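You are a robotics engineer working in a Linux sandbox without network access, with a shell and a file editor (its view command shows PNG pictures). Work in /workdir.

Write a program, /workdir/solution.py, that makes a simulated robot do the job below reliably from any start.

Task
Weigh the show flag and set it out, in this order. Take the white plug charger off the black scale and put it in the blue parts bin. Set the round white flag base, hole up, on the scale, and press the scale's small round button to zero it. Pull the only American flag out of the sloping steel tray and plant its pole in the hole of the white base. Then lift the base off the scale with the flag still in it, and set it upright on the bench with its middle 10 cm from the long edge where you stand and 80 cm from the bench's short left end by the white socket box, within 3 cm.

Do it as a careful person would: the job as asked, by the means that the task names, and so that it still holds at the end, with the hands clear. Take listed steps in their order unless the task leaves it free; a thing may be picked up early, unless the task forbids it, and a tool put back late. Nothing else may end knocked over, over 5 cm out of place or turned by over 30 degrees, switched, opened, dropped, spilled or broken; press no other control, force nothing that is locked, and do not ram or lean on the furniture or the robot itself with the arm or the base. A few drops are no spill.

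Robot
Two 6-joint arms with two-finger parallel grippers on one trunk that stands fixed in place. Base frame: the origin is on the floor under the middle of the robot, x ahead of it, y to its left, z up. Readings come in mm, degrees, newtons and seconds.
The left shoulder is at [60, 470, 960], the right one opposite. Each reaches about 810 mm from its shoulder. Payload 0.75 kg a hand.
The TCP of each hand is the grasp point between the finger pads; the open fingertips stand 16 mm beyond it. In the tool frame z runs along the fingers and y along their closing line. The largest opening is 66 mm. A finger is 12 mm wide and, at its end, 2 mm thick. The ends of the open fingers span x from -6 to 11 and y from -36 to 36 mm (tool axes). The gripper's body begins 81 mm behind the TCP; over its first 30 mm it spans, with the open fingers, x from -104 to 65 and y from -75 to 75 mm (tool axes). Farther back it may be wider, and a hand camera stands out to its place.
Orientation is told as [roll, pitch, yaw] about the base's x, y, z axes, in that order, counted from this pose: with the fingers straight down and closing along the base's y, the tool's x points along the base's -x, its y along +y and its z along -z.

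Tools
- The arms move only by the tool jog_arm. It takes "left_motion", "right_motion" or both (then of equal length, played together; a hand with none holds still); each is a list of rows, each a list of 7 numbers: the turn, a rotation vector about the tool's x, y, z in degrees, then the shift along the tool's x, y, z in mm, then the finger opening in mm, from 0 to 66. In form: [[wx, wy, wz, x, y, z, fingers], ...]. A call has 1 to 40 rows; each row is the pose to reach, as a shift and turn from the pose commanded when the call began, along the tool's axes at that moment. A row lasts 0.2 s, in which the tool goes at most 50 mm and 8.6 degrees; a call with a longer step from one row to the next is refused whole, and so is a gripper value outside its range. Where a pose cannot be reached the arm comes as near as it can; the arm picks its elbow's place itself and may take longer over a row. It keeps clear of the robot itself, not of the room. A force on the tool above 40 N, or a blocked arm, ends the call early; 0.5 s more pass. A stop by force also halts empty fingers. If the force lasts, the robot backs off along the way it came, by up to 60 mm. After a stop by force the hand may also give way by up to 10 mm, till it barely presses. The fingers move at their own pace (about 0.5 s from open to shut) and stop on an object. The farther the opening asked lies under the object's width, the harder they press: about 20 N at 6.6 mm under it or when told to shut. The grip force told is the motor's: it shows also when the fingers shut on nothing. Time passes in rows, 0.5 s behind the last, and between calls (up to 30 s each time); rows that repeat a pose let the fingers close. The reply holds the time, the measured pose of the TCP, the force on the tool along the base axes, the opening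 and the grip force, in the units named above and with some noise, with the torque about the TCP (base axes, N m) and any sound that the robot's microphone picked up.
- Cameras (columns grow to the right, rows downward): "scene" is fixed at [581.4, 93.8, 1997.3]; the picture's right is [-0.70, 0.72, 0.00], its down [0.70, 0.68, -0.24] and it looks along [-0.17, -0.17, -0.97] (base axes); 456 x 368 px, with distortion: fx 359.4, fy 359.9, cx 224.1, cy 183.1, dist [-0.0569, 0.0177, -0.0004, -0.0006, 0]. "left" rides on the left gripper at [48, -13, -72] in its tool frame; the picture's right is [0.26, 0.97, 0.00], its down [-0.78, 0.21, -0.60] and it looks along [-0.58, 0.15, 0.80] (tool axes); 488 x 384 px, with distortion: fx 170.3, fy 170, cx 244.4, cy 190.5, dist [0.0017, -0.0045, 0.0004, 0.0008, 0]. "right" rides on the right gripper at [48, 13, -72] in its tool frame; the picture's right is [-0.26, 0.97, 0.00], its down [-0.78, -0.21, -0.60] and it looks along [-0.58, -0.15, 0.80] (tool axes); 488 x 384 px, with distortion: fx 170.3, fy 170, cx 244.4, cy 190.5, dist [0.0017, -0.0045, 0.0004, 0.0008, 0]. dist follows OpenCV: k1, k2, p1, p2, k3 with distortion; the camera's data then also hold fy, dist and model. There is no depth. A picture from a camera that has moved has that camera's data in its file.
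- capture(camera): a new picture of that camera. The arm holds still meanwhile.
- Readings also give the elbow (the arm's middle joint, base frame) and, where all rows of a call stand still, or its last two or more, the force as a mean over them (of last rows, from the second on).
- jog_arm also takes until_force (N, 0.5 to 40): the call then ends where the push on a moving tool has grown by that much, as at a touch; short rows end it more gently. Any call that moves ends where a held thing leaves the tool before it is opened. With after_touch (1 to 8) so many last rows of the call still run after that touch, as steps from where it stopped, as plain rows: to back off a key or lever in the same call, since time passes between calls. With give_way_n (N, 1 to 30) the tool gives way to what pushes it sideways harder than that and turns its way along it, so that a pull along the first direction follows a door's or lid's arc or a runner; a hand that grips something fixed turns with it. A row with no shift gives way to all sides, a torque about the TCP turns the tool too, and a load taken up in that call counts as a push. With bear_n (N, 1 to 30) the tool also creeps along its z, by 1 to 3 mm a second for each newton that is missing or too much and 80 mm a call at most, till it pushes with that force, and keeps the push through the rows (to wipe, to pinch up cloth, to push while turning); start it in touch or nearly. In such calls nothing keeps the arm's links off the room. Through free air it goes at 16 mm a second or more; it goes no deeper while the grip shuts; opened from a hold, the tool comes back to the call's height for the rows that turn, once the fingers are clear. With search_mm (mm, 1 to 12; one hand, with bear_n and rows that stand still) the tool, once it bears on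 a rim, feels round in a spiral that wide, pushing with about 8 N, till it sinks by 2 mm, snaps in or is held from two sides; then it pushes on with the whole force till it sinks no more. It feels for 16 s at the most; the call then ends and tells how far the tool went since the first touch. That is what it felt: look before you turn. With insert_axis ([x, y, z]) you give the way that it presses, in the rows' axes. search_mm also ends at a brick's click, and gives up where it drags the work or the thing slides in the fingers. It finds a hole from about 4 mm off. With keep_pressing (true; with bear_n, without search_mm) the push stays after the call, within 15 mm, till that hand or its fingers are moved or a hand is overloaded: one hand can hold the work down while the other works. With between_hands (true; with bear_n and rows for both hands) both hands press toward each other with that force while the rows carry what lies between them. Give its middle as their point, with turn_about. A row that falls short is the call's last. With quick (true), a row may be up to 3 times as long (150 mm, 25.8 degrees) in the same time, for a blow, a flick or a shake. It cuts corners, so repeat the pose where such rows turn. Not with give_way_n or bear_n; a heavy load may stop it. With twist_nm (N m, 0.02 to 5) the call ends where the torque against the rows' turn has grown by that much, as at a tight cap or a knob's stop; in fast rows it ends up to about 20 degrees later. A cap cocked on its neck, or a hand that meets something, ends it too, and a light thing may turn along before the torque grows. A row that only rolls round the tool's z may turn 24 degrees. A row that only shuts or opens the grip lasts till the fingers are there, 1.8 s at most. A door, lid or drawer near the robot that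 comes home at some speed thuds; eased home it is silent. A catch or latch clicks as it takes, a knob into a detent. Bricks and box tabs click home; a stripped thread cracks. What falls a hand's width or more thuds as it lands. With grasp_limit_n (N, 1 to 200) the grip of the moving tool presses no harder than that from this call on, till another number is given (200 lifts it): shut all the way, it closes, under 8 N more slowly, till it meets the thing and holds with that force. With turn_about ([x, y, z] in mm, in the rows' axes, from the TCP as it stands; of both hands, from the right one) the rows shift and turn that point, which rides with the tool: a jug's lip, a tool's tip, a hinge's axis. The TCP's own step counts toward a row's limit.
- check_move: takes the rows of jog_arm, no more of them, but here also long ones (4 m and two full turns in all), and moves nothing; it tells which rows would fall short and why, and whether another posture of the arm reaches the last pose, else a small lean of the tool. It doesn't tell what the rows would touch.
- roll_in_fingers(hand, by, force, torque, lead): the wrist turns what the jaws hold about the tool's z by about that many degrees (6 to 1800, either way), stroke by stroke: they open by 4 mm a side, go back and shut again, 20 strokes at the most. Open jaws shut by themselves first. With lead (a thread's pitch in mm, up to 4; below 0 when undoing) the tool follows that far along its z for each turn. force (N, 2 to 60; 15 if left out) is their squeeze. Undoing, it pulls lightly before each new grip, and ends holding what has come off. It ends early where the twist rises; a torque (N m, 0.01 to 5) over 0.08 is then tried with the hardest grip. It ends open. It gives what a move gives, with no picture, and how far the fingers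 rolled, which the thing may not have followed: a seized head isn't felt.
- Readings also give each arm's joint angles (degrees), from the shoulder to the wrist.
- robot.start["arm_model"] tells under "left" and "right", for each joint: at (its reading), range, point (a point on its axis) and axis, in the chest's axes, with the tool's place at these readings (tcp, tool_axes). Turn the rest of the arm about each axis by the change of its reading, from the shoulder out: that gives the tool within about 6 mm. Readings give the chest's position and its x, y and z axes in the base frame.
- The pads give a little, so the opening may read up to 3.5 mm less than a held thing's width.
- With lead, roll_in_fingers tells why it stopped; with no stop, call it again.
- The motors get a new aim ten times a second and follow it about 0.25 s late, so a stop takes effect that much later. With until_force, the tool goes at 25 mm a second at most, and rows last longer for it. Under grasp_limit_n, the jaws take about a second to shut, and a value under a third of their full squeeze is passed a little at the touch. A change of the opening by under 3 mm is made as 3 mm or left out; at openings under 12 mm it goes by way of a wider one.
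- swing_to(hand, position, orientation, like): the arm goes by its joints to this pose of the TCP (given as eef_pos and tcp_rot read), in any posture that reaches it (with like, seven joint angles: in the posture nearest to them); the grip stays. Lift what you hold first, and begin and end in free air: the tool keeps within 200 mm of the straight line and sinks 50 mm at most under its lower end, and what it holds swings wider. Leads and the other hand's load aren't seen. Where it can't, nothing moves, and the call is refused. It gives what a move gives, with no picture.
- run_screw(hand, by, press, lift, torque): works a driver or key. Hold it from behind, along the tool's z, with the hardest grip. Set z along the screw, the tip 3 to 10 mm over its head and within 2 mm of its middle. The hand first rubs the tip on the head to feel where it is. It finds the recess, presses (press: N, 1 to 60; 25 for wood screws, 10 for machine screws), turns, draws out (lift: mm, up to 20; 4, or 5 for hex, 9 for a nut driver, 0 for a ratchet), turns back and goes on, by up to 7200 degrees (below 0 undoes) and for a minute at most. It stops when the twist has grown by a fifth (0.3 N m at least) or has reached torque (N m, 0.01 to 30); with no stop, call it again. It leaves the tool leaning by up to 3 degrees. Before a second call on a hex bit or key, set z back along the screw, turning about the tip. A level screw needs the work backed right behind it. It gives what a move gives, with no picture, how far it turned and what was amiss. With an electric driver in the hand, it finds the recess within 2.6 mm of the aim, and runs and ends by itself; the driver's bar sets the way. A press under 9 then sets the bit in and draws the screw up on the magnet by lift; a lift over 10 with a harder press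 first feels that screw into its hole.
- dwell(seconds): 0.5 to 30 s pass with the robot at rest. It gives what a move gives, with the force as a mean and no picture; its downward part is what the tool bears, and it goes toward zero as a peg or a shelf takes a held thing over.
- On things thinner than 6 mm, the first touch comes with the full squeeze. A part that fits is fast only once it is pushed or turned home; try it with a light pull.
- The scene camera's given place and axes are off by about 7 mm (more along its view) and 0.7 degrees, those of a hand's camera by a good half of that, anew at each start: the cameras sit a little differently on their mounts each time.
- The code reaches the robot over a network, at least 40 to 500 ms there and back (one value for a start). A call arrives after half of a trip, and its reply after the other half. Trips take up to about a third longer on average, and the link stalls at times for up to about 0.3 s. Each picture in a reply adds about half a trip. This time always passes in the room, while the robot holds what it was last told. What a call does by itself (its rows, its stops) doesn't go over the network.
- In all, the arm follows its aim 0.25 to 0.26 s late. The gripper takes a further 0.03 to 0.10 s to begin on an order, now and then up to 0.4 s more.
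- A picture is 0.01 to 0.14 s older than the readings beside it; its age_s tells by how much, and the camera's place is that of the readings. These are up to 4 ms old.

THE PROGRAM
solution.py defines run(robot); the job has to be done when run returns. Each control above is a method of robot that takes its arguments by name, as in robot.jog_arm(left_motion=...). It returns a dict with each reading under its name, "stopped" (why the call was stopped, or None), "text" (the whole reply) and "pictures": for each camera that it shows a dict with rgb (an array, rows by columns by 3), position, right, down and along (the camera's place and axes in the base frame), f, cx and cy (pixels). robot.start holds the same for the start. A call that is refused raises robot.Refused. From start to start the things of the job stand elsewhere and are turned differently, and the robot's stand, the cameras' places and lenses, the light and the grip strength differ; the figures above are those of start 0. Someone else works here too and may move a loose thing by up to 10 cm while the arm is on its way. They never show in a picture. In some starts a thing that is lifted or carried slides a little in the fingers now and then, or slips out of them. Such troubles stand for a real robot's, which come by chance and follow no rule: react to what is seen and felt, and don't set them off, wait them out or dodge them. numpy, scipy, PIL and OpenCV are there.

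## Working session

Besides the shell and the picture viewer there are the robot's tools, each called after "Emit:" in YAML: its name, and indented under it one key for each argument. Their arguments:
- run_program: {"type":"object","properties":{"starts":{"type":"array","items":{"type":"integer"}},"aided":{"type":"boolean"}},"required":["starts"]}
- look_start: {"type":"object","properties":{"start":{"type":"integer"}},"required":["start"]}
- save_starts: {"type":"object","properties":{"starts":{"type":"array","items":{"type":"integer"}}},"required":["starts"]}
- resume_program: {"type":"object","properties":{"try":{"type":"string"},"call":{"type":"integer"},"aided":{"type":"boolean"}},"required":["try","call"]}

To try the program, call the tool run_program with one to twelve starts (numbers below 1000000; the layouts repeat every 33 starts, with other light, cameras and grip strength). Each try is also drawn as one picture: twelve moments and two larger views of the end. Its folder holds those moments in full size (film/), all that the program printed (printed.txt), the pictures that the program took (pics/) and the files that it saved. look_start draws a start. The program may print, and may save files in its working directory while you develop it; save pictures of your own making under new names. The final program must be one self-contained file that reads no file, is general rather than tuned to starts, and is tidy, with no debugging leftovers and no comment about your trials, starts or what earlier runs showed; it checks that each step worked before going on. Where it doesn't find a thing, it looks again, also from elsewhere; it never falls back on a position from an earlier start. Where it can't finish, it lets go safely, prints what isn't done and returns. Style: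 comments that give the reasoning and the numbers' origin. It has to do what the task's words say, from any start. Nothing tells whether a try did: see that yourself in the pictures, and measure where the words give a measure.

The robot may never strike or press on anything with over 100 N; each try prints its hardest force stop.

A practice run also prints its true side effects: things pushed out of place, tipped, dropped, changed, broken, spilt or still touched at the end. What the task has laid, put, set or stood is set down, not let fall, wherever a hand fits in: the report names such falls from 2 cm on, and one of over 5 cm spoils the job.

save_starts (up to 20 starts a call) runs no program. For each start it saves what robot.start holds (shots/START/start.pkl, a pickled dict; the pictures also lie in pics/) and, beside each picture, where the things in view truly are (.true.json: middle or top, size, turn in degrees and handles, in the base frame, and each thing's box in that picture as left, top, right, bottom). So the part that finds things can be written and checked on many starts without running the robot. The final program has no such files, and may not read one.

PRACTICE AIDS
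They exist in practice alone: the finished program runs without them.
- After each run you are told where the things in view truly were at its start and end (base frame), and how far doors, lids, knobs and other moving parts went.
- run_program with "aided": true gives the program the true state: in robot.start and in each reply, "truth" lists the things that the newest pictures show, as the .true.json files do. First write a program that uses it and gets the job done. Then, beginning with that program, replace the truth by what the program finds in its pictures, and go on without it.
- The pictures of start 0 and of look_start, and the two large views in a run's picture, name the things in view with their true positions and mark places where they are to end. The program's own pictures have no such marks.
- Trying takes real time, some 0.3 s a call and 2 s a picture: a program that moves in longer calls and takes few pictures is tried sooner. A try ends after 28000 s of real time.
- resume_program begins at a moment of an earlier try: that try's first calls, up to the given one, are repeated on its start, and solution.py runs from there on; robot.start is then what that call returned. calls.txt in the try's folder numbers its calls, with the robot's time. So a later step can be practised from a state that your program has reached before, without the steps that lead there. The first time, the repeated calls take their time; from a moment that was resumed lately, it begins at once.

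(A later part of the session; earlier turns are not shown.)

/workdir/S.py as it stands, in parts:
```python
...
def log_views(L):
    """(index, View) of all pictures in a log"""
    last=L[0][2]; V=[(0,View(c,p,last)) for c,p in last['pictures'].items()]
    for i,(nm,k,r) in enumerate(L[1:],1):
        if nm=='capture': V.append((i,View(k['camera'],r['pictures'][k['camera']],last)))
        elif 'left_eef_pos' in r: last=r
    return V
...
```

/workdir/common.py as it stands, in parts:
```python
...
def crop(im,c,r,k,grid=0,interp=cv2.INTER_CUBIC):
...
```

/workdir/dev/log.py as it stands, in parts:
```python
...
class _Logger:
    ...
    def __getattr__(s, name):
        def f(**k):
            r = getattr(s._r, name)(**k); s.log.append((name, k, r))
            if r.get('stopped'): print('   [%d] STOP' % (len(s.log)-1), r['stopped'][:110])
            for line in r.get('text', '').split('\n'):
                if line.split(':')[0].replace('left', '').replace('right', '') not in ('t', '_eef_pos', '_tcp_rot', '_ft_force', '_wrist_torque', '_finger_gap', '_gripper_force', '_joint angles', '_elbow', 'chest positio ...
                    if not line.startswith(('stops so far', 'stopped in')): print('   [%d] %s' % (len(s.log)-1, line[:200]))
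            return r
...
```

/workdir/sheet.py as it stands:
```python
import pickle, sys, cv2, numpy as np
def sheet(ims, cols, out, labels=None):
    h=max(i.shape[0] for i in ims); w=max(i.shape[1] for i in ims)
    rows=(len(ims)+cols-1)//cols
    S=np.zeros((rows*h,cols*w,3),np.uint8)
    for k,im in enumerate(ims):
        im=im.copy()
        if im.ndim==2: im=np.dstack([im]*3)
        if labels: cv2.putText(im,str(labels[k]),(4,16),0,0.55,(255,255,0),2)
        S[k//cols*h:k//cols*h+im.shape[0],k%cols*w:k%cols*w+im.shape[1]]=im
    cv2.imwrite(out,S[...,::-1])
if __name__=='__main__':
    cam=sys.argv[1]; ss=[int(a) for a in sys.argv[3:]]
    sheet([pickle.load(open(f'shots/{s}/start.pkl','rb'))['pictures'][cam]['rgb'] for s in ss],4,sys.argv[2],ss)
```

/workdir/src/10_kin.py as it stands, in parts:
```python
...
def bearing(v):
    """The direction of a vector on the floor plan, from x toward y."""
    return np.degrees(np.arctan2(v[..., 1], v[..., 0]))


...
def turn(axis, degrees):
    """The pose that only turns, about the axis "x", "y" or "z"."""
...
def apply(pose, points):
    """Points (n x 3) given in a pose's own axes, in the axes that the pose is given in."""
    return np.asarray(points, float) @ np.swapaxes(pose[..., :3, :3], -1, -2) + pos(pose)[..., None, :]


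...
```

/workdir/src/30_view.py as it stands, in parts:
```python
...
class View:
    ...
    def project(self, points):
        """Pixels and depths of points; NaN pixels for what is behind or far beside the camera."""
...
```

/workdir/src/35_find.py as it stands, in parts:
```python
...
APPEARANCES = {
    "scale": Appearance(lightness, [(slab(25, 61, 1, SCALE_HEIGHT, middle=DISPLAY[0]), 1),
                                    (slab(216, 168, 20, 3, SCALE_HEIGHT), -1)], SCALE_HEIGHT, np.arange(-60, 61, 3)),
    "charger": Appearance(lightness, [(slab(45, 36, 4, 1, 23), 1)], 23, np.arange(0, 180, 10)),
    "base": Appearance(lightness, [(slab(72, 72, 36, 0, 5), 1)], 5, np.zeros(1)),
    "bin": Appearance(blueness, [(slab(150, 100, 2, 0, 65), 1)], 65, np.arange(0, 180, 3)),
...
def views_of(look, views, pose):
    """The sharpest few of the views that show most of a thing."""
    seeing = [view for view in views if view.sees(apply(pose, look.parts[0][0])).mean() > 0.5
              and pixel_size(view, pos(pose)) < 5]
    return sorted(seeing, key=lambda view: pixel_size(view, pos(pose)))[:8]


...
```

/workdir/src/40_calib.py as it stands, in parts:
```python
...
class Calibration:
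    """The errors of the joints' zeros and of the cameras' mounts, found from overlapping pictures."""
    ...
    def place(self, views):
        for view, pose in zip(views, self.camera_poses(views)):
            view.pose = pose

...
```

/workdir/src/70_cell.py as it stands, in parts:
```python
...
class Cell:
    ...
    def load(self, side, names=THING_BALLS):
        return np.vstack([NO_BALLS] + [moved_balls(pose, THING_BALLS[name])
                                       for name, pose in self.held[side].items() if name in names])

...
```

Emit:
run_program:
  starts: [1]
  aided: true

```text
start 1: the program ran to its end; ended at 331 s after 128 calls; force stops 0; side effects: none; picture: runs/011_start1/film.png
truly, at the start (base frame, mm): plug charger middle [480.0, 86.0, 820.0], turned 90.0 degrees; parts bin middle [430.0, 216.0, 822.0], turned -90.0 degrees; flag desk stand middle [555.0, -126.0, 806.0], turned -102.0 degrees; kitchen scale pan top [508.0, 66.0, 808.0], turned -90.0 degrees; kitchen scale tare button middle [404.0, 11.0, 809.0], slid to -0.0 (shut 0.0, open 2.0); small american flag middle [539.0, -480.0, 1082.0], turned -57.0 degrees; white stand's hole top [555.0, -126.0, 797.0], turned -102.0 degrees; demo bench top [710.0, -40.0, 790.0], turned 90.0 degrees; degreaser spray trigger middle [397.0, 584.0, 1015.0], turned to -0.0 degrees (shut 0.0, open 20.0); degreaser spray middle [410.0, 550.0, 925.0], turned -70.0 degrees; sponge bowl middle [410.0, 375.0, 815.0], turned 90.0 degrees; flag cloth middle [500.0, -528.0, 1110.0], its own corners [[541.0, -486.0, 1093.0], [463.0, -561.0, 1035.0], [428.0, -497.0, 1094.0], [540.0, -510.0, 1191.0]], 41% lying open; display turntable plug middle [605.0, 579.0, 880.0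], turned 0.0 degrees; bolt middle [430.0, 231.0, 803.0], turned 0.0 degrees
truly, at the end (base frame, mm): plug charger middle [476.0, 170.0, 810.0], turned 2.0 degrees; parts bin middle [437.0, 195.0, 822.0], turned -88.0 degrees; flag desk stand middle [431.0, 188.0, 833.0], turned -94.0 degrees; kitchen scale pan top [508.0, 64.0, 808.0], turned -88.0 degrees; kitchen scale tare button middle [406.0, 5.0, 809.0], slid to -0.0 (shut 0.0, open 2.0); small american flag middle [539.0, -480.0, 1082.0], turned -57.0 degrees; white stand's hole top [431.0, 187.0, 824.0], turned -94.0 degrees; demo bench top [710.0, -40.0, 790.0], turned 90.0 degrees; bolt middle [435.0, 213.0, 803.0], turned -5.0 degrees; kitchen scale middle [490.0, 63.0, 799.0], turned -88.0 degrees; sponge bowl middle [410.0, 375.0, 815.0], turned 90.0 degrees; flag cloth middle [500.0, -528.0, 1110.0], its own corners [[541.0, -486.0, 1093.0], [463.0, -561.0, 1035.0], [428.0, -497.0, 1094.0], [540.0, -510.0, 1191.0]], 41% lying open; turntable plate middle [699.0, 349.0, 832.0], turned to 0.3 degrees (shut 0.0, open 360.0); display turntable middle [713.0, 349.0, 809.0], turned 89.0 degrees; degreaser spray middle [410.0, 550.0, 925.0], turned -70.0 degrees; hex key middle [780.0, 80.0, 792.0], turned 170.0 degrees
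truly, parts that move: kitchen scale tare button slides from 0 (shut) to 2 (open) mm: -0 at the start, -0 to -0 on the way, -0 at the end; degreaser spray trigger turns from 0 (shut) to 20 (open) degrees: -0 at the start, -0 to -0 on the way, -0 at the end; turntable plate turns from 0 (shut) to 360 (open) degrees: 0.3 at the start, 0.3 to 0.3 on the way, 0.3 at the end
== [60] survey {'scale': [491, 63, 790], 'charger': [481, 74, 808], 'base': [555, -129, 790], 'bin': [433, 215, 790], 'pole': [538, -449, 947]}
   [61] left_mean force: [3.16, 1.0, 2.63]
   [61] right_mean force: [0.64, -0.43, 0.47]
   [67] left_mean force: [-11.96, 10.65, 2.45]
   [67] right_mean force: [0.22, -0.34, 0.19]
   [75] left_mean force: [1.95, -1.32, 4.96]
   [75] right_mean force: [0.33, -0.31, 0.53]
== [78] charger_to_bin {'scale': [491, 63, 790], 'base': [555, -129, 790], 'bin': [434, 214, 790], 'pole': [538, -449, 947]}
   [80] left_mean force: [6.05, 2.81, 9.52]
   [80] right_mean force: [0.47, -0.1, 0.26]
   [87] left_mean force: [2.66, 2.28, 1.41]
   [87] right_mean force: [-13.14, -12.36, 5.08]
Trying again: the scale has been moved.
   [92] left_mean force: [2.19, -1.07, 0.78]
   [92] right_mean force: [-16.08, -24.42, 0.93]
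   [94] heard: click
   [99] left_mean force: [1.88, -1.41, 0.33]
   [99] right_mean force: [-5.43, -9.15, 19.69]
   [103] left_mean force: [1.16, -0.31, 0.69]
   [103] right_mean force: [7.78, 0.29, 10.11]
Trying again: the base has been moved.
   [106] left_mean force: [-7.83, 10.47, 1.9]
   [106] right_mean force: [5.98, -0.02, 5.5]
   [107] left_mean force: [-7.07, 9.63, 2.02]
   [107] right_mean force: [4.97, -1.87, 5.17]
   [108] left_mean force: [-6.9, 8.69, 1.75]
   [108] right_mean force: [4.56, -2.77, 4.73]
   [114] left_mean force: [-9.24, 14.03, 2.28]
   [114] right_mean force: [3.94, -0.32, 3.47]
   [126] left_mean force: [1.13, 3.2, 20.6]
   [126] right_mean force: [2.71, -0.39, 1.55]
== [128] base_to_scale {'scale': [403, 187, 790], 'bin': [434, 214, 790], 'pole': [538, -449, 947], 'base': [434, 181, 810]}
calls 128 pics 36 cpu 19
```

```bash
cd /workdir && export OMP_NUM_THREADS=1 && sed -i "s/line.startswith(('stops so far', 'stopped in'))/line.startswith(('stops so far', 'stopped in', 'left_mean', 'right_mean'))/" dev/log.py && cat > vw.py <<'EOF'
from S import *
import sys,glob
def runv(run):
    d=glob.glob(f'/workdir/runs/{run}*')[0]; L=pickle.load(open(d+'/log.pkl','rb')); st=pickle.load(open(d+'/states.pkl','rb')) if glob.glob(d+'/states.pkl') else {}
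    V=dict(log_views(L)[3:]); c=Calibration()
    if st: c.errors=list(st.values())[-1]['err']
    c.place(list(V.values())); return L,V,st,c
if __name__=='__main__':
    L,V,st,c=runv(sys.argv[1]); a,b=int(sys.argv[2]),int(sys.argv[3]); ks=[k for k in V if a<=k<=b]
    sheet([V[k].rgb for k in ks],4,'v/a.png',['%d %s'%(k,V[k].camera) for k in ks])
EOF
python vw.py 011_start1 61 92
```

```text
(no output)
```

View /workdir/v/a.png

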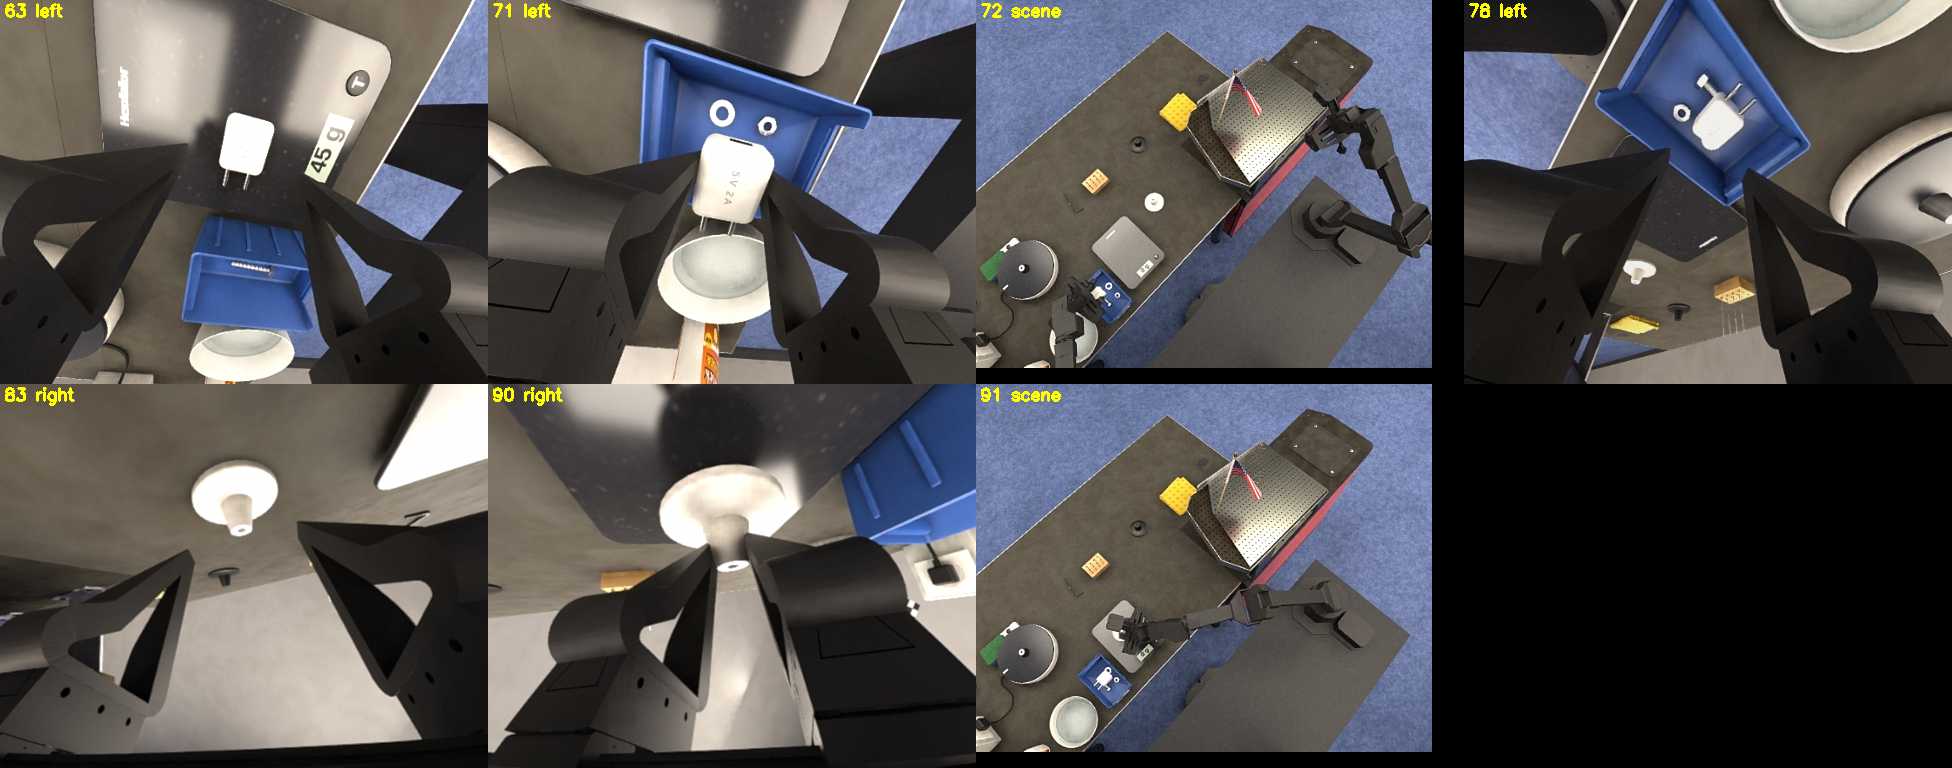

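```bash
cd /workdir && export OMP_NUM_THREADS=1 && cat > tg.py <<'EOF'
from vw import *
L,V,st,c=runv('011_start1'); o=st['survey']['things']; ims=[]
def draw(v,pose,pts,k=3,r=None,lines=()):
    P=v.project(apply(pose,pts))[0]; ctr=P.mean(0).round(); r=r or int(np.abs(P-ctr).max()*1.15+3); k=max(1,240//r)
    cr=C.crop((255*(v.rgb/255.)**.7).astype(np.uint8),ctr,r,k); Q=((P-[int(ctr[0])-r,int(ctr[1])-r])*k+(k-1)/2)
    h=cv2.convexHull(Q.astype(np.float32))
    cv2.polylines(cr,[np.round(h*8).astype(np.int32)],True,(255,0,0),1,cv2.LINE_AA,3); return cv2.resize(cr,(480,480))
b=o['bin']; print(bearing(b[:3,0]))
if b[0,0]<0: b=b@turn('z',180)
pts=np.array([[x,s*y,z] for x,y,z in [(75,50,65),(-52,50,65),(-75,50,40),(-70,45,0),(70,45,0)] for s in (-1,1)])
vs=views_of(APPEARANCES['bin'],[v for k,v in V.items() if k<80],b)
for v in vs[:6]: ims.append(draw(v,b,pts))
ims.append(draw(V[63],st[78]['things'].get('charger',o['charger']),APPEARANCES['charger'].parts[0][0]))
ims.append(draw(V[83],o['base'],APPEARANCES['base'].parts[0][0]))
sheet(ims,4,'v/a.png')
EOF
python tg.py
```

```text
-0.39102262037370494Traceback (most recent call last):
  File "/workdir/tg.py", line 12, in <module>
    for v in vs[:6]: ims.append(draw(v,b,pts))
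                                ~~~~^^^^^^^^^
  File "/workdir/tg.py", line 4, in draw
    P=v.project(apply(pose,pts))[0]; ctr=P.mean(0).round(); r=r or int(np.abs(P-ctr).max()*1.15+3); k=max(1,240//r)
                                                                   ~~~^^^^^^^^^^^^^^^^^^^^^^^^^^^^
ValueError: cannot convert float NaN to integer
```

View /workdir/v/a.png

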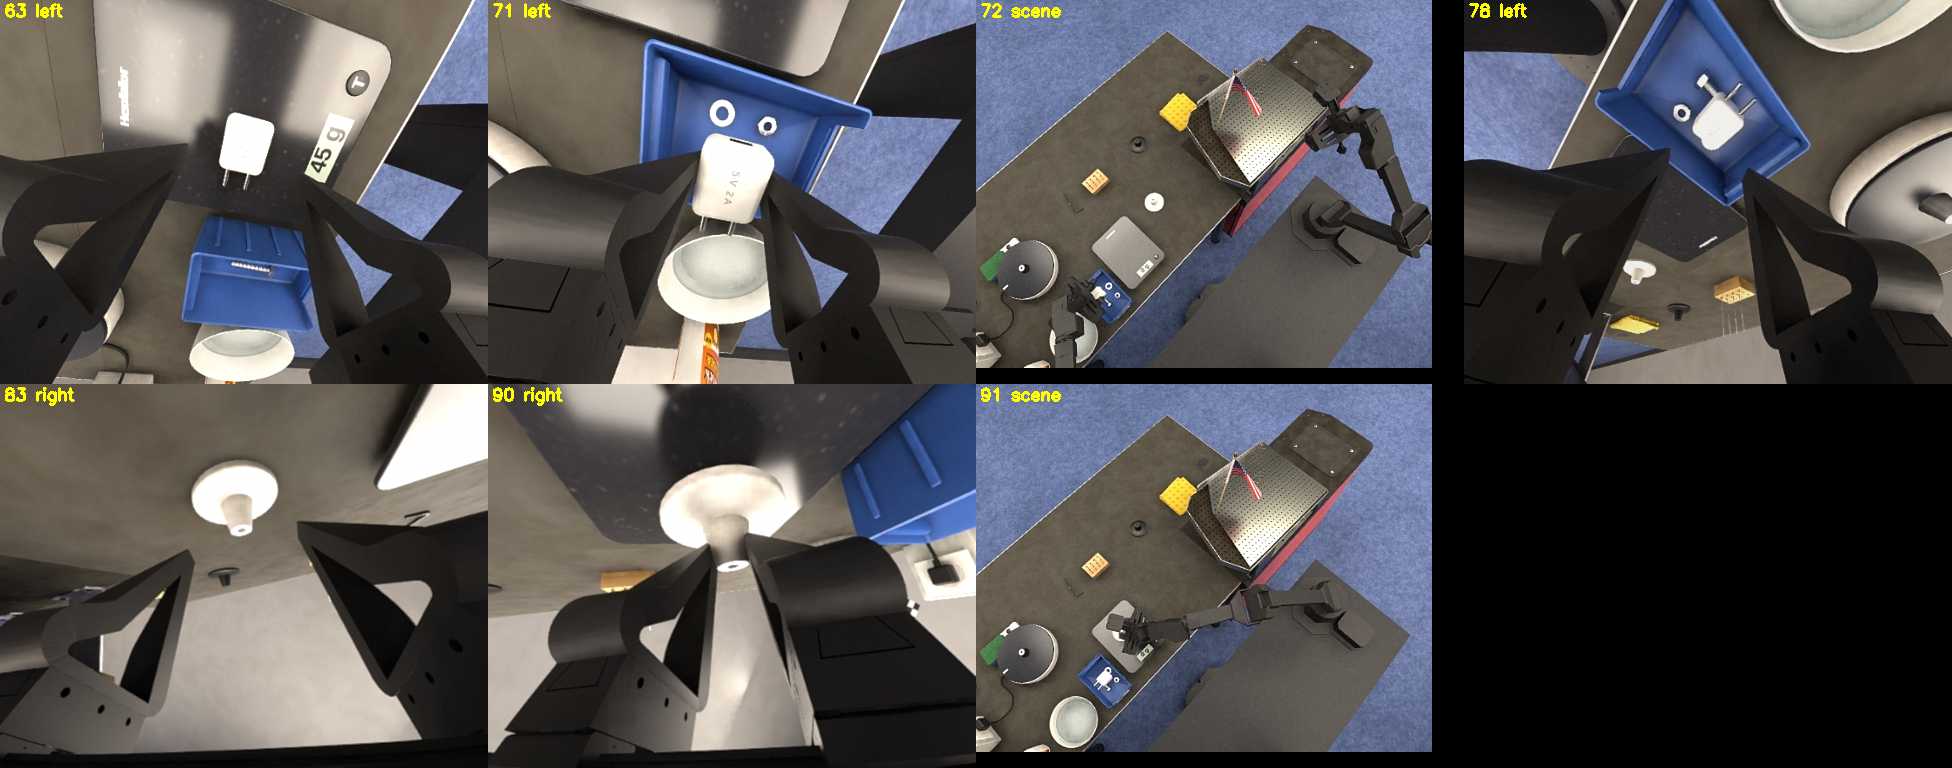

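```bash
cd /workdir && ls . src dev && wc -l src/* && cat src/10_kin.py src/20_world.py
```

```text
.:
S.py
allthings.py
ba1.py
ba2.py
ba3.py
ba5.pkl
build.py
cal1.py
cal8.pkl
common.py
dev
ds
ed.py
feas.py
fr.py
mk.py
p5.pkl
p5b.pkl
pics
runs
sheet.py
shots
solution.py
src
start0
tab.py
tb.py
tc.py
tc2.py
tc3.py
tc4.py
td.py
tf.py
tf2.py
tf3.py
tg.py
tp.py
tp2.py
v
vw.py

dev:
e1.py
e2.py
e3.py
e4.py
lib0.py
log.py
state.py
t1.py
t2.py
t3.py
t4.py

src:
10_kin.py
20_world.py
30_view.py
35_find.py
40_calib.py
50_arm.py
70_cell.py
80_move.py
90_job.py
  143 src/10_kin.py
  257 src/20_world.py
  138 src/30_view.py
  262 src/35_find.py
  155 src/40_calib.py
  163 src/50_arm.py
  210 src/70_cell.py
  182 src/80_move.py
   85 src/90_job.py
 1595 total
import itertools
from dataclasses import dataclass, replace

import cv2
import numpy as np
from scipy.ndimage import maximum_filter
from scipy.optimize import least_squares
from scipy.spatial.distance import cdist
from scipy.spatial.transform import Rotation

# Lengths are in mm and angles in degrees, in the robot's base frame unless a comment says otherwise.
SIDES = ("left", "right")
OTHER = {"left": "right", "right": "left"}
UP = np.array([0.0, 0.0, 1.0])


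class Setback(Exception):
    """Something did not go as planned: a move was stopped, a thing slipped, or it is not where it was."""


# ---------------------------------------------------------------------------------------------
# Poses and the arms' kinematics
# ---------------------------------------------------------------------------------------------

# Link lengths, joint senses and ranges as robot.start["arm_model"] gives them.
SHOULDER = {"left": np.array([60.0, 470.0, 960.0]), "right": np.array([60.0, -470.0, 960.0])}
SENSE = {"left": np.array([-1, 1, 1, -1, 1, -1.0]), "right": np.ones(6)}
UPPER_ARM, FOREARM, HAND = np.array([59.55, 0.0, 300.0]), 300.0, 199.8
# The ranges used for planning keep 6 degrees off the joints' ends, and keep the elbow and the wrist
# bent: stretched out, either one is singular and the arm no longer follows a straight line.
JOINT_LOW = np.array([-110, -95, 36, -168, 14, -168.0])
JOINT_HIGH = np.array([110, 64, 165, 168, 120, 168.0])
# About how far the hand's outer parts travel for one degree of each joint, in mm.
JOINT_LEVER = np.array([10, 10, 7, 3, 3.5, 2.0])


def unit(v):
    v = np.asarray(v, float)
    return v / np.linalg.norm(v, axis=-1, keepdims=True)


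def wrap(degrees, period=360):
    return (degrees + period / 2) % period - period / 2


def bearing(v):
    """The direction of a vector on the floor plan, from x toward y."""
    return np.degrees(np.arctan2(v[..., 1], v[..., 0]))


def shift(offset):
    """The pose (a 4 x 4 matrix) that only shifts; like all pose functions, it takes stacks too."""
    offset = np.asarray(offset, float)
    pose = np.tile(np.eye(4), offset.shape[:-1] + (1, 1))
    pose[..., :3, 3] = offset
    return pose


def turn(axis, degrees):
    """The pose that only turns, about the axis "x", "y" or "z"."""
    angle = np.radians(degrees)
    i, j = {"x": (1, 2), "y": (2, 0), "z": (0, 1)}[axis]
    pose = np.tile(np.eye(4), np.shape(angle) + (1, 1))
    pose[..., i, i] = pose[..., j, j] = np.cos(angle)
    pose[..., j, i], pose[..., i, j] = np.sin(angle), -np.sin(angle)
    return pose


def swivel(rotation_vector):
    """The pose that only turns, by a rotation vector in degrees."""
    rotation_vector = np.asarray(rotation_vector, float)
    pose = np.tile(np.eye(4), rotation_vector.shape[:-1] + (1, 1))
    pose[..., :3, :3] = Rotation.from_rotvec(rotation_vector, degrees=True).as_matrix()
    return pose


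def turn_of(pose):
    """The rotation vector of a pose, in degrees."""
    return Rotation.from_matrix(pose[..., :3, :3]).as_rotvec(degrees=True)


def pos(pose):
    return pose[..., :3, 3]


def apply(pose, points):
    """Points (n x 3) given in a pose's own axes, in the axes that the pose is given in."""
    return np.asarray(points, float) @ np.swapaxes(pose[..., :3, :3], -1, -2) + pos(pose)[..., None, :]


def inverse(pose):
    return np.linalg.inv(pose)


def aim(azimuth, tilt, roll=0.0):
    """A tool whose fingers lean by tilt from straight down toward azimuth.

    With no roll the fingers close along a level line and the hand's camera is on the underside.
    """
    return turn("z", azimuth) @ turn("y", 180.0 - np.asarray(tilt)) @ turn("z", roll)


def blend(first, last, shares):
    """Poses on the straight way from one pose to another."""
    shares = np.asarray(shares, float)[:, None]
    poses = first @ swivel(shares * turn_of(inverse(first) @ last))
    poses[:, :3, 3] = pos(first) + shares * (pos(last) - pos(first))
    return poses


def links(side, joints):
    """The elbow's place, the wrist's place and the tool's pose at these joint angles."""
    q = np.moveaxis(np.asarray(joints, float), -1, 0)
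    elbow = shift(SHOULDER[side]) @ turn("z", q[0]) @ turn("y", q[1]) @ shift(UPPER_ARM)
    wrist = elbow @ turn("y", q[2]) @ shift(FOREARM * UP)
    tool = wrist @ turn("z", q[3]) @ turn("y", q[4]) @ turn("z", q[5]) @ shift(HAND * UP)
    return pos(elbow), pos(wrist), tool


def tool_at(side, joints):
    return links(side, joints)[2]


def joints_for(side, pose):
    """The joint angles for a tool pose, elbow up and wrist bent forward; NaN where out of reach."""
    wrist = pos(pose) - HAND * pose[..., :3, 2] - SHOULDER[side]
    upper, crank = np.linalg.norm(UPPER_ARM), np.degrees(np.arctan2(UPPER_ARM[0], UPPER_ARM[2]))
    span = np.linalg.norm(wrist, axis=-1)
    with np.errstate(invalid="ignore"):
        bend = np.degrees(np.arccos((span ** 2 - upper ** 2 - FOREARM ** 2) / (2 * upper * FOREARM)))
        rise = np.degrees(np.arccos((span ** 2 + upper ** 2 - FOREARM ** 2) / (2 * upper * span)))
        waist, elbow = bearing(wrist), bend + crank
        shoulder = np.degrees(np.arccos(wrist[..., 2] / span)) - rise - crank
    hand = turn("y", -shoulder - elbow) @ turn("z", -waist) @ pose
    pitch = np.degrees(np.arccos(np.clip(hand[..., 2, 2], -1, 1)))
    roll = np.degrees(np.arctan2(hand[..., 2, 1], -hand[..., 2, 0]))
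    return np.stack([waist, shoulder, elbow, bearing(hand[..., :3, 2]), pitch, roll], -1)


def in_range(joints):
    return np.all((joints >= JOINT_LOW) & (joints <= JOINT_HIGH), axis=-1)


# ---------------------------------------------------------------------------------------------
# Shapes: the robot as balls, the room as boxes. Sizes were measured in the hand cameras' pictures.
# ---------------------------------------------------------------------------------------------

BENCH_TOP = 790.0
BENCH_SIZE = np.array([750.0, 1370.0])      # between the outer sides of its white edging
GOAL = np.array([100.0, -800.0, 0.0])       # the task's measures, from the bench's near left corner
TRAY = shift([204, -1100, 184]) @ turn("x", 13)     # from that corner: the socket in the tray's face

# A thing's own axes start in the middle of its underside, with z up.
SCALE_HEIGHT = 18.0
PAN, BUTTON, DISPLAY = np.array([[18, 0, 18.0], [-86.5, -56, 21], [-86, 0, 18]])
BASE_RADIUS, HUB_HEIGHT, HOLE_DEPTH = 36.0, 32.0, 25.0
CHARGER_SIZE = np.array([45.0, 36.0, 24.0])         # its body; the prongs add 17 along x
BIN_SIZE = np.array([150.0, 100.0, 65.0])
# The flag's axes start at the pole's foot, with z along the pole and the cloth toward x.
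POLE_LENGTH, POLE_WIDTH, SOCKET_DEPTH, CLOTH_START = 278.0, 4.5, 28.0, 148.0

# Each ball is x, y, z and radius in tool axes. A finger's y counts outward from its pad.
FINGER_BALLS = np.array([
    [-1, 1, 12, 4], [5, 1, 12, 4], [-1, 2, 0, 5], [7, 2, 0, 5], [-3, 4, -14, 6], [11, 4, -14, 6],
    [-4, 5, -28, 7], [15, 5, -28, 7], [-5, 7, -43, 8], [19, 7, -43, 8], [-6, 8, -58, 10],
    [24, 8, -58, 10], [5, 10, -72, 16.0]])
HAND_BALLS = np.array([
    [-8, -52, -102, 26], [-8, -18, -104, 28], [-8, 18, -104, 28], [-8, 52, -102, 26],     # rails
    [-4, 0, -138, 32], [0, 0, -170, 32], [30, 0, -96, 18],                                # wrist
    [-50, 0, -124, 22], [-84, -9, -110, 25], [-84, 9, -110, 25.0]])                       # top block
CAMERA_BALL = {"left": [53, -13, -80, 15], "right": [53, 13, -80, 15]}
# Along the forearm from the wrist, and along the upper arm from the elbow: share of the way, radius.
FOREARM_BALLS = np.array([[0, 36], [.11, 34], [.22, 34], [.33, 34], [.45, 28], [.56, 28], [.67, 28],
                          [.8, 42], [1, 52]])
UPPER_ARM_BALLS = np.array([[.2, 45], [.4, 45], [.6, 45], [.8, 50], [1, 55]])
NO_BALLS = np.zeros((0, 4))


def ball_row(first, last, radius, count):
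    return np.c_[np.linspace(first, last, count), np.full(count, float(radius))]


def moved_balls(pose, balls):
    centres = apply(pose, balls[:, :3])
    return np.concatenate([centres, np.broadcast_to(balls[:, 3:], centres.shape[:-1] + (1,))], -1)


def arm_balls(side, joints, gap, load=NO_BALLS):
    """The balls of an arm, and of what it holds (load, in tool axes), at these joint angles."""
    elbow, wrist, tool = links(side, joints)
    finger = FINGER_BALLS + [0, gap / 2, 0, 0]
    parts = [moved_balls(tool, np.vstack([finger, finger * [1, -1, 1, 1], HAND_BALLS,
                                          CAMERA_BALL[side], load]))]
    for first, last, balls in ((wrist, elbow, FOREARM_BALLS), (elbow, SHOULDER[side], UPPER_ARM_BALLS)):
        centres = first[..., None, :] + balls[:, :1] * (last - first)[..., None, :]
        parts.append(np.concatenate([centres, np.broadcast_to(balls[:, 1:], centres.shape[:-1] + (1,))], -1))
    return np.concatenate(parts, -2)


def box(pose, x, y, z, rounding=0.0, soft=False):
    """A box that spans the ranges x, y and z of a pose's axes, with rounded edges.

    A soft one never counts as nearer than 10 mm: it is avoided, but brushed if there is no other way.
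    """
    low, high = np.array([x, y, z], float).T
    halves = np.maximum((high - low) / 2 - rounding, 0)
    return inverse(pose @ shift((low + high) / 2)), halves, rounding, 10 if soft else -np.inf


def furniture_boxes(bench):
    """The bench with the tray bolted to it, and the space taken by what stands about on it."""
    tray = bench @ TRAY
    tip = tray @ shift([-146, 151, 0])
    slab = (-50, 4)                             # 45 thick, and some room for error in its place
    return [
        box(bench, (0, 750), (-1370, 0), (-300, 0)),
        box(bench, (-25, 310), (-1600, -1020), (0, 110)),               # the tray's legs
        box(tray, (-237, 86), (-420, 60), slab, 5),                     # its face
        box(tip @ turn("z", -17), (0, 222), (-90, 5), slab, 5),         # its pointed upper end
        box(tip @ turn("z", 25.5), (-100, 0), (-70, 5), slab, 5),
        box(tray, (-237, -150), (40, 112), slab, 5),
        box(tray, (78, 88), (-420, 36), (0, 22)),                       # its far lip
        box(tray, (-36, 12), (-300, -88), (0, 72)),                     # the pins stuck in it
        box(bench, (395, 750), (-1370, 0), (0, 45)),                    # the back row of things
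        box(bench, (405, 465), (-720, -630), (0, 105)),                 # ... with a block of needles
        box(bench, (-20, 520), (-175, 100), (0, 290)),                  # bottle, socket box, other flag
        box(bench, (-5, 155), (-350, -190), (-80, 55), 40),             # bowl
        box(bench, (240, 490), (-405, -175), (-80, 70), 40),            # turntable
        box(np.eye(4), (-300, 170), (-700, 700), (600, 835)),           # the robot's own base plate
    ]


def thing_boxes(name, pose):
    if name == "scale":
        return [box(pose, (-108, 108), (-84, 84), (0, SCALE_HEIGHT))]
    if name == "charger":
        return [box(pose, (-23, 23), (-18, 18), (0, 24)), box(pose, (23, 40), (-8, 8), (8, 16))]
    if name == "base":
        return [box(pose, (-34, 34), (-34, 34), (0, 6)), box(pose, (-12, 12), (-12, 12), (0, HUB_HEIGHT))]
    if name == "bin":
        return [box(pose, (-75, 75), (-50, -46), (0, 65)), box(pose, (-75, 75), (46, 50), (0, 65)),
                box(pose, (-75, -70), (-50, 50), (0, 65)), box(pose, (70, 75), (-50, 50), (0, 65)),
                box(pose, (-70, 70), (-46, 46), (0, 14))]               # the floor with loose parts
    if name == "pole":
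        return [box(pose, (-3, 3), (-3, 3), (0, POLE_LENGTH), 3)]
    return [box(pose, (0, 50), (-12, 12), (CLOTH_START - 10, 255), 10, soft=True),      # the cloth,
            box(pose, (40, 112), (-45, 45), (108, 205), 25, soft=True)]                 # which droops outward


THING_BALLS = {
    "charger": np.vstack([ball_row([-12, y, 12], [12, y, 12], 13, 3) for y in (-6, 6)] + [[32, 0, 12, 9]]),
    "base": np.array([[30 * np.cos(a), 30 * np.sin(a), 5, 6] for a in np.arange(10) * np.pi / 5]),
    "pole": ball_row([0, 0, 4], [0, 0, POLE_LENGTH], 4, 18),
    "cloth": np.array([[30, 0, 165, 22], [25, 0, 220, 22], [70, 0, 145, 28], [70, 0, 190, 25],
                       [95, 28, 122, 20], [95, -28, 150, 20.0]]),
}


class Space:
    """The obstacles that one arm has to keep clear of, with its finger gap and what it holds."""

    def __init__(self, side, gap, boxes, balls=NO_BALLS, load=NO_BALLS):
        self.side, self.gap, self.balls, self.load = side, gap, balls, load
        self.frames, self.halves, self.roundings, self.floors = (np.array(part) for part in zip(*boxes))

    def gaps(self, balls):
        """The distances from each box, and from the other arm as a whole, to some balls."""
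        outside = np.maximum(np.abs(apply(self.frames, balls[:, :3])) - self.halves[:, None], 0)
        to_boxes = np.sqrt(np.einsum("bnk,bnk->bn", outside, outside)) - self.roundings[:, None]
        to_arm = (cdist(balls[:, :3], self.balls[:, :3]) - self.balls[:, 3]).min(1, initial=1e3)
        return np.vstack([np.maximum(to_boxes - balls[:, 3], self.floors[:, None]), to_arm - balls[:, 3]])

    def distances(self, joints):
        """For each row of joint angles, the distance to each obstacle; -inf if out of range."""
        rows = np.reshape(joints, (-1, 6))
        result = np.full((len(rows), len(self.frames) + 1), -np.inf)
        usable = np.flatnonzero(in_range(rows))
        for first in range(0, len(usable), 100):
            part = usable[first:first + 100]
            apart = self.gaps(arm_balls(self.side, rows[part], self.gap, self.load).reshape(-1, 4))
            result[part] = apart.reshape(len(apart), len(part), -1).min(2).T
        return result.reshape(np.shape(joints)[:-1] + result.shape[1:])

    def in_sight(self, eye, target, size):
        """Whether no obstacle hides a place, leaving aside what lies within its size of it."""
        points = target + np.arange(size, np.linalg.norm(eye - target), 6)[:, None] * unit(eye - target)
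        return not len(points) or self.gaps(np.c_[points, np.full(len(points), 4)]).min() > 0

    def clearance(self, joints):
        return self.distances(joints).min(-1)

    def strain(self, poses, least=1.0):
        """How awkward each tool pose is: about 1 for each near obstacle or nearly straight joint.

        It is infinite out of reach, and with less than the least clearance.
        """
        joints = joints_for(self.side, poses)
        apart = self.distances(joints)
        free = apart.min(-1) >= least
        q = np.moveaxis(joints, -1, 0)
        posture = (np.exp((JOINT_LOW[2] - q[2]) / 12) + np.exp((JOINT_LOW[4] - q[4]) / 10)
                   + (q[3] / 170) ** 4 + (q[5] / 170) ** 4)
        return np.where(free, np.exp(-np.maximum(apart, 0) / 10).sum(-1) + posture, np.inf)

    def line_strain(self, poses, away, least=1.0):
        """The worst strain on the straight ways from the poses to where a shift puts them."""
        strain = self.strain(poses, least)
        away = np.broadcast_to(away, poses.shape[:-2] + (3,))
        for share in (0.15, 0.4, 0.7, 1.0):
            free = np.isfinite(strain)
            strain[free] = np.maximum(strain[free], self.strain(shift(share * away[free]) @ poses[free], least))
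        return strain


# ---------------------------------------------------------------------------------------------
# Finding a way
# ---------------------------------------------------------------------------------------------

def find_path(first, last, low, high, lever, clearance, margin, rounds=600):
    """Corners of a free way between two states, by two random trees that grow together; or None.

    lever turns each coordinate into mm of travel. The margin tapers off toward an end that itself
    lies nearer than that to an obstacle.
    """
    rng = np.random.default_rng(0)
    ends = np.array([first, last], float)
    slack = np.minimum(clearance(ends), margin) - 0.5
    if not np.isfinite(slack).all():
        return None

    def distance(a, b):
        return np.linalg.norm((a - b) * lever, axis=-1)

    def reach(a, b):
        """How far one gets from a toward b, and whether that is all the way."""
        states = np.linspace(a, b, int(distance(a, b) / 10) + 2)
        needed = np.minimum(margin, (slack + 0.1 * distance(states[:, None], ends)).min(1))
        blocked = np.flatnonzero(clearance(states) < needed)
        return (states[max(blocked[0] - 2, 0)], False) if len(blocked) else (b, True)

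    def grow(tree, target, limit):
        nearest = int(np.argmin(distance(np.array([node for node, _ in tree]), target)))
        node = tree[nearest][0]
        share = min(1.0, limit / max(distance(node, target), 1e-9))
        state, arrived = reach(node, node + share * (target - node))
        if arrived or distance(state, node) > 5:
            tree.append((state, nearest))
        return arrived

    def branch(tree):
        states, index = [], len(tree) - 1
        while index is not None:
            state, index = tree[index]
            states.append(state)
        return states

    if reach(*ends)[1]:
        return ends
    trees = [(ends[0], None)], [(ends[1], None)]
    for count in range(rounds):
        mine, theirs = trees[count % 2], trees[1 - count % 2]
        spread = (60 + 2 * count) / lever       # search near the straight way first
        between = ends[0] + rng.uniform() * (ends[1] - ends[0])
        size = len(mine)
        grow(mine, np.clip(between + spread * rng.normal(size=len(lever)), low, high), 200)
        if len(mine) > size and grow(theirs, mine[-1][0], np.inf):
            path = branch(trees[0])[::-1] + branch(trees[1])[1:]
            corners, at = [path[0]], 0
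            while at < len(path) - 1:           # cut every corner that can be cut
                at = next(k for k in range(len(path) - 1, at, -1) if k == at + 1 or reach(path[at], path[k])[1])
                corners.append(path[at])
            return np.array(corners)
    return None


def joint_path(space, first, last, margin):
    """A free way between two postures as a list of legs (rows of joint angles), or None."""
    corners = find_path(first, last, JOINT_LOW, JOINT_HIGH, JOINT_LEVER, space.clearance, margin)
    if corners is None:
        return None
    return [np.linspace(a, b, 30) for a, b in zip(corners, corners[1:])]


def upright_path(space, first, last, margin, ceiling):
    """The like between two tool poses, with no turn but about the vertical, and below a ceiling."""
    heading = first.copy()
    heading[:3, 3] = 0
    swing = turn_of(last @ inverse(first))[2]

    def joints(states):
        return joints_for(space.side, shift(states[..., :3]) @ turn("z", states[..., 3]) @ heading)

    low, high = np.array([200, -900, BENCH_TOP, -120]), np.array([850, 900, ceiling, 120])
    corners = find_path(np.r_[pos(first), 0], np.r_[pos(last), swing], low, high, np.array([1, 1, 1, 4.0]),
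                        lambda states: space.clearance(joints(states)), margin)
    if corners is None:
        return None
    return [joints(np.linspace(a, b, 60)) for a, b in zip(corners, corners[1:])]
```

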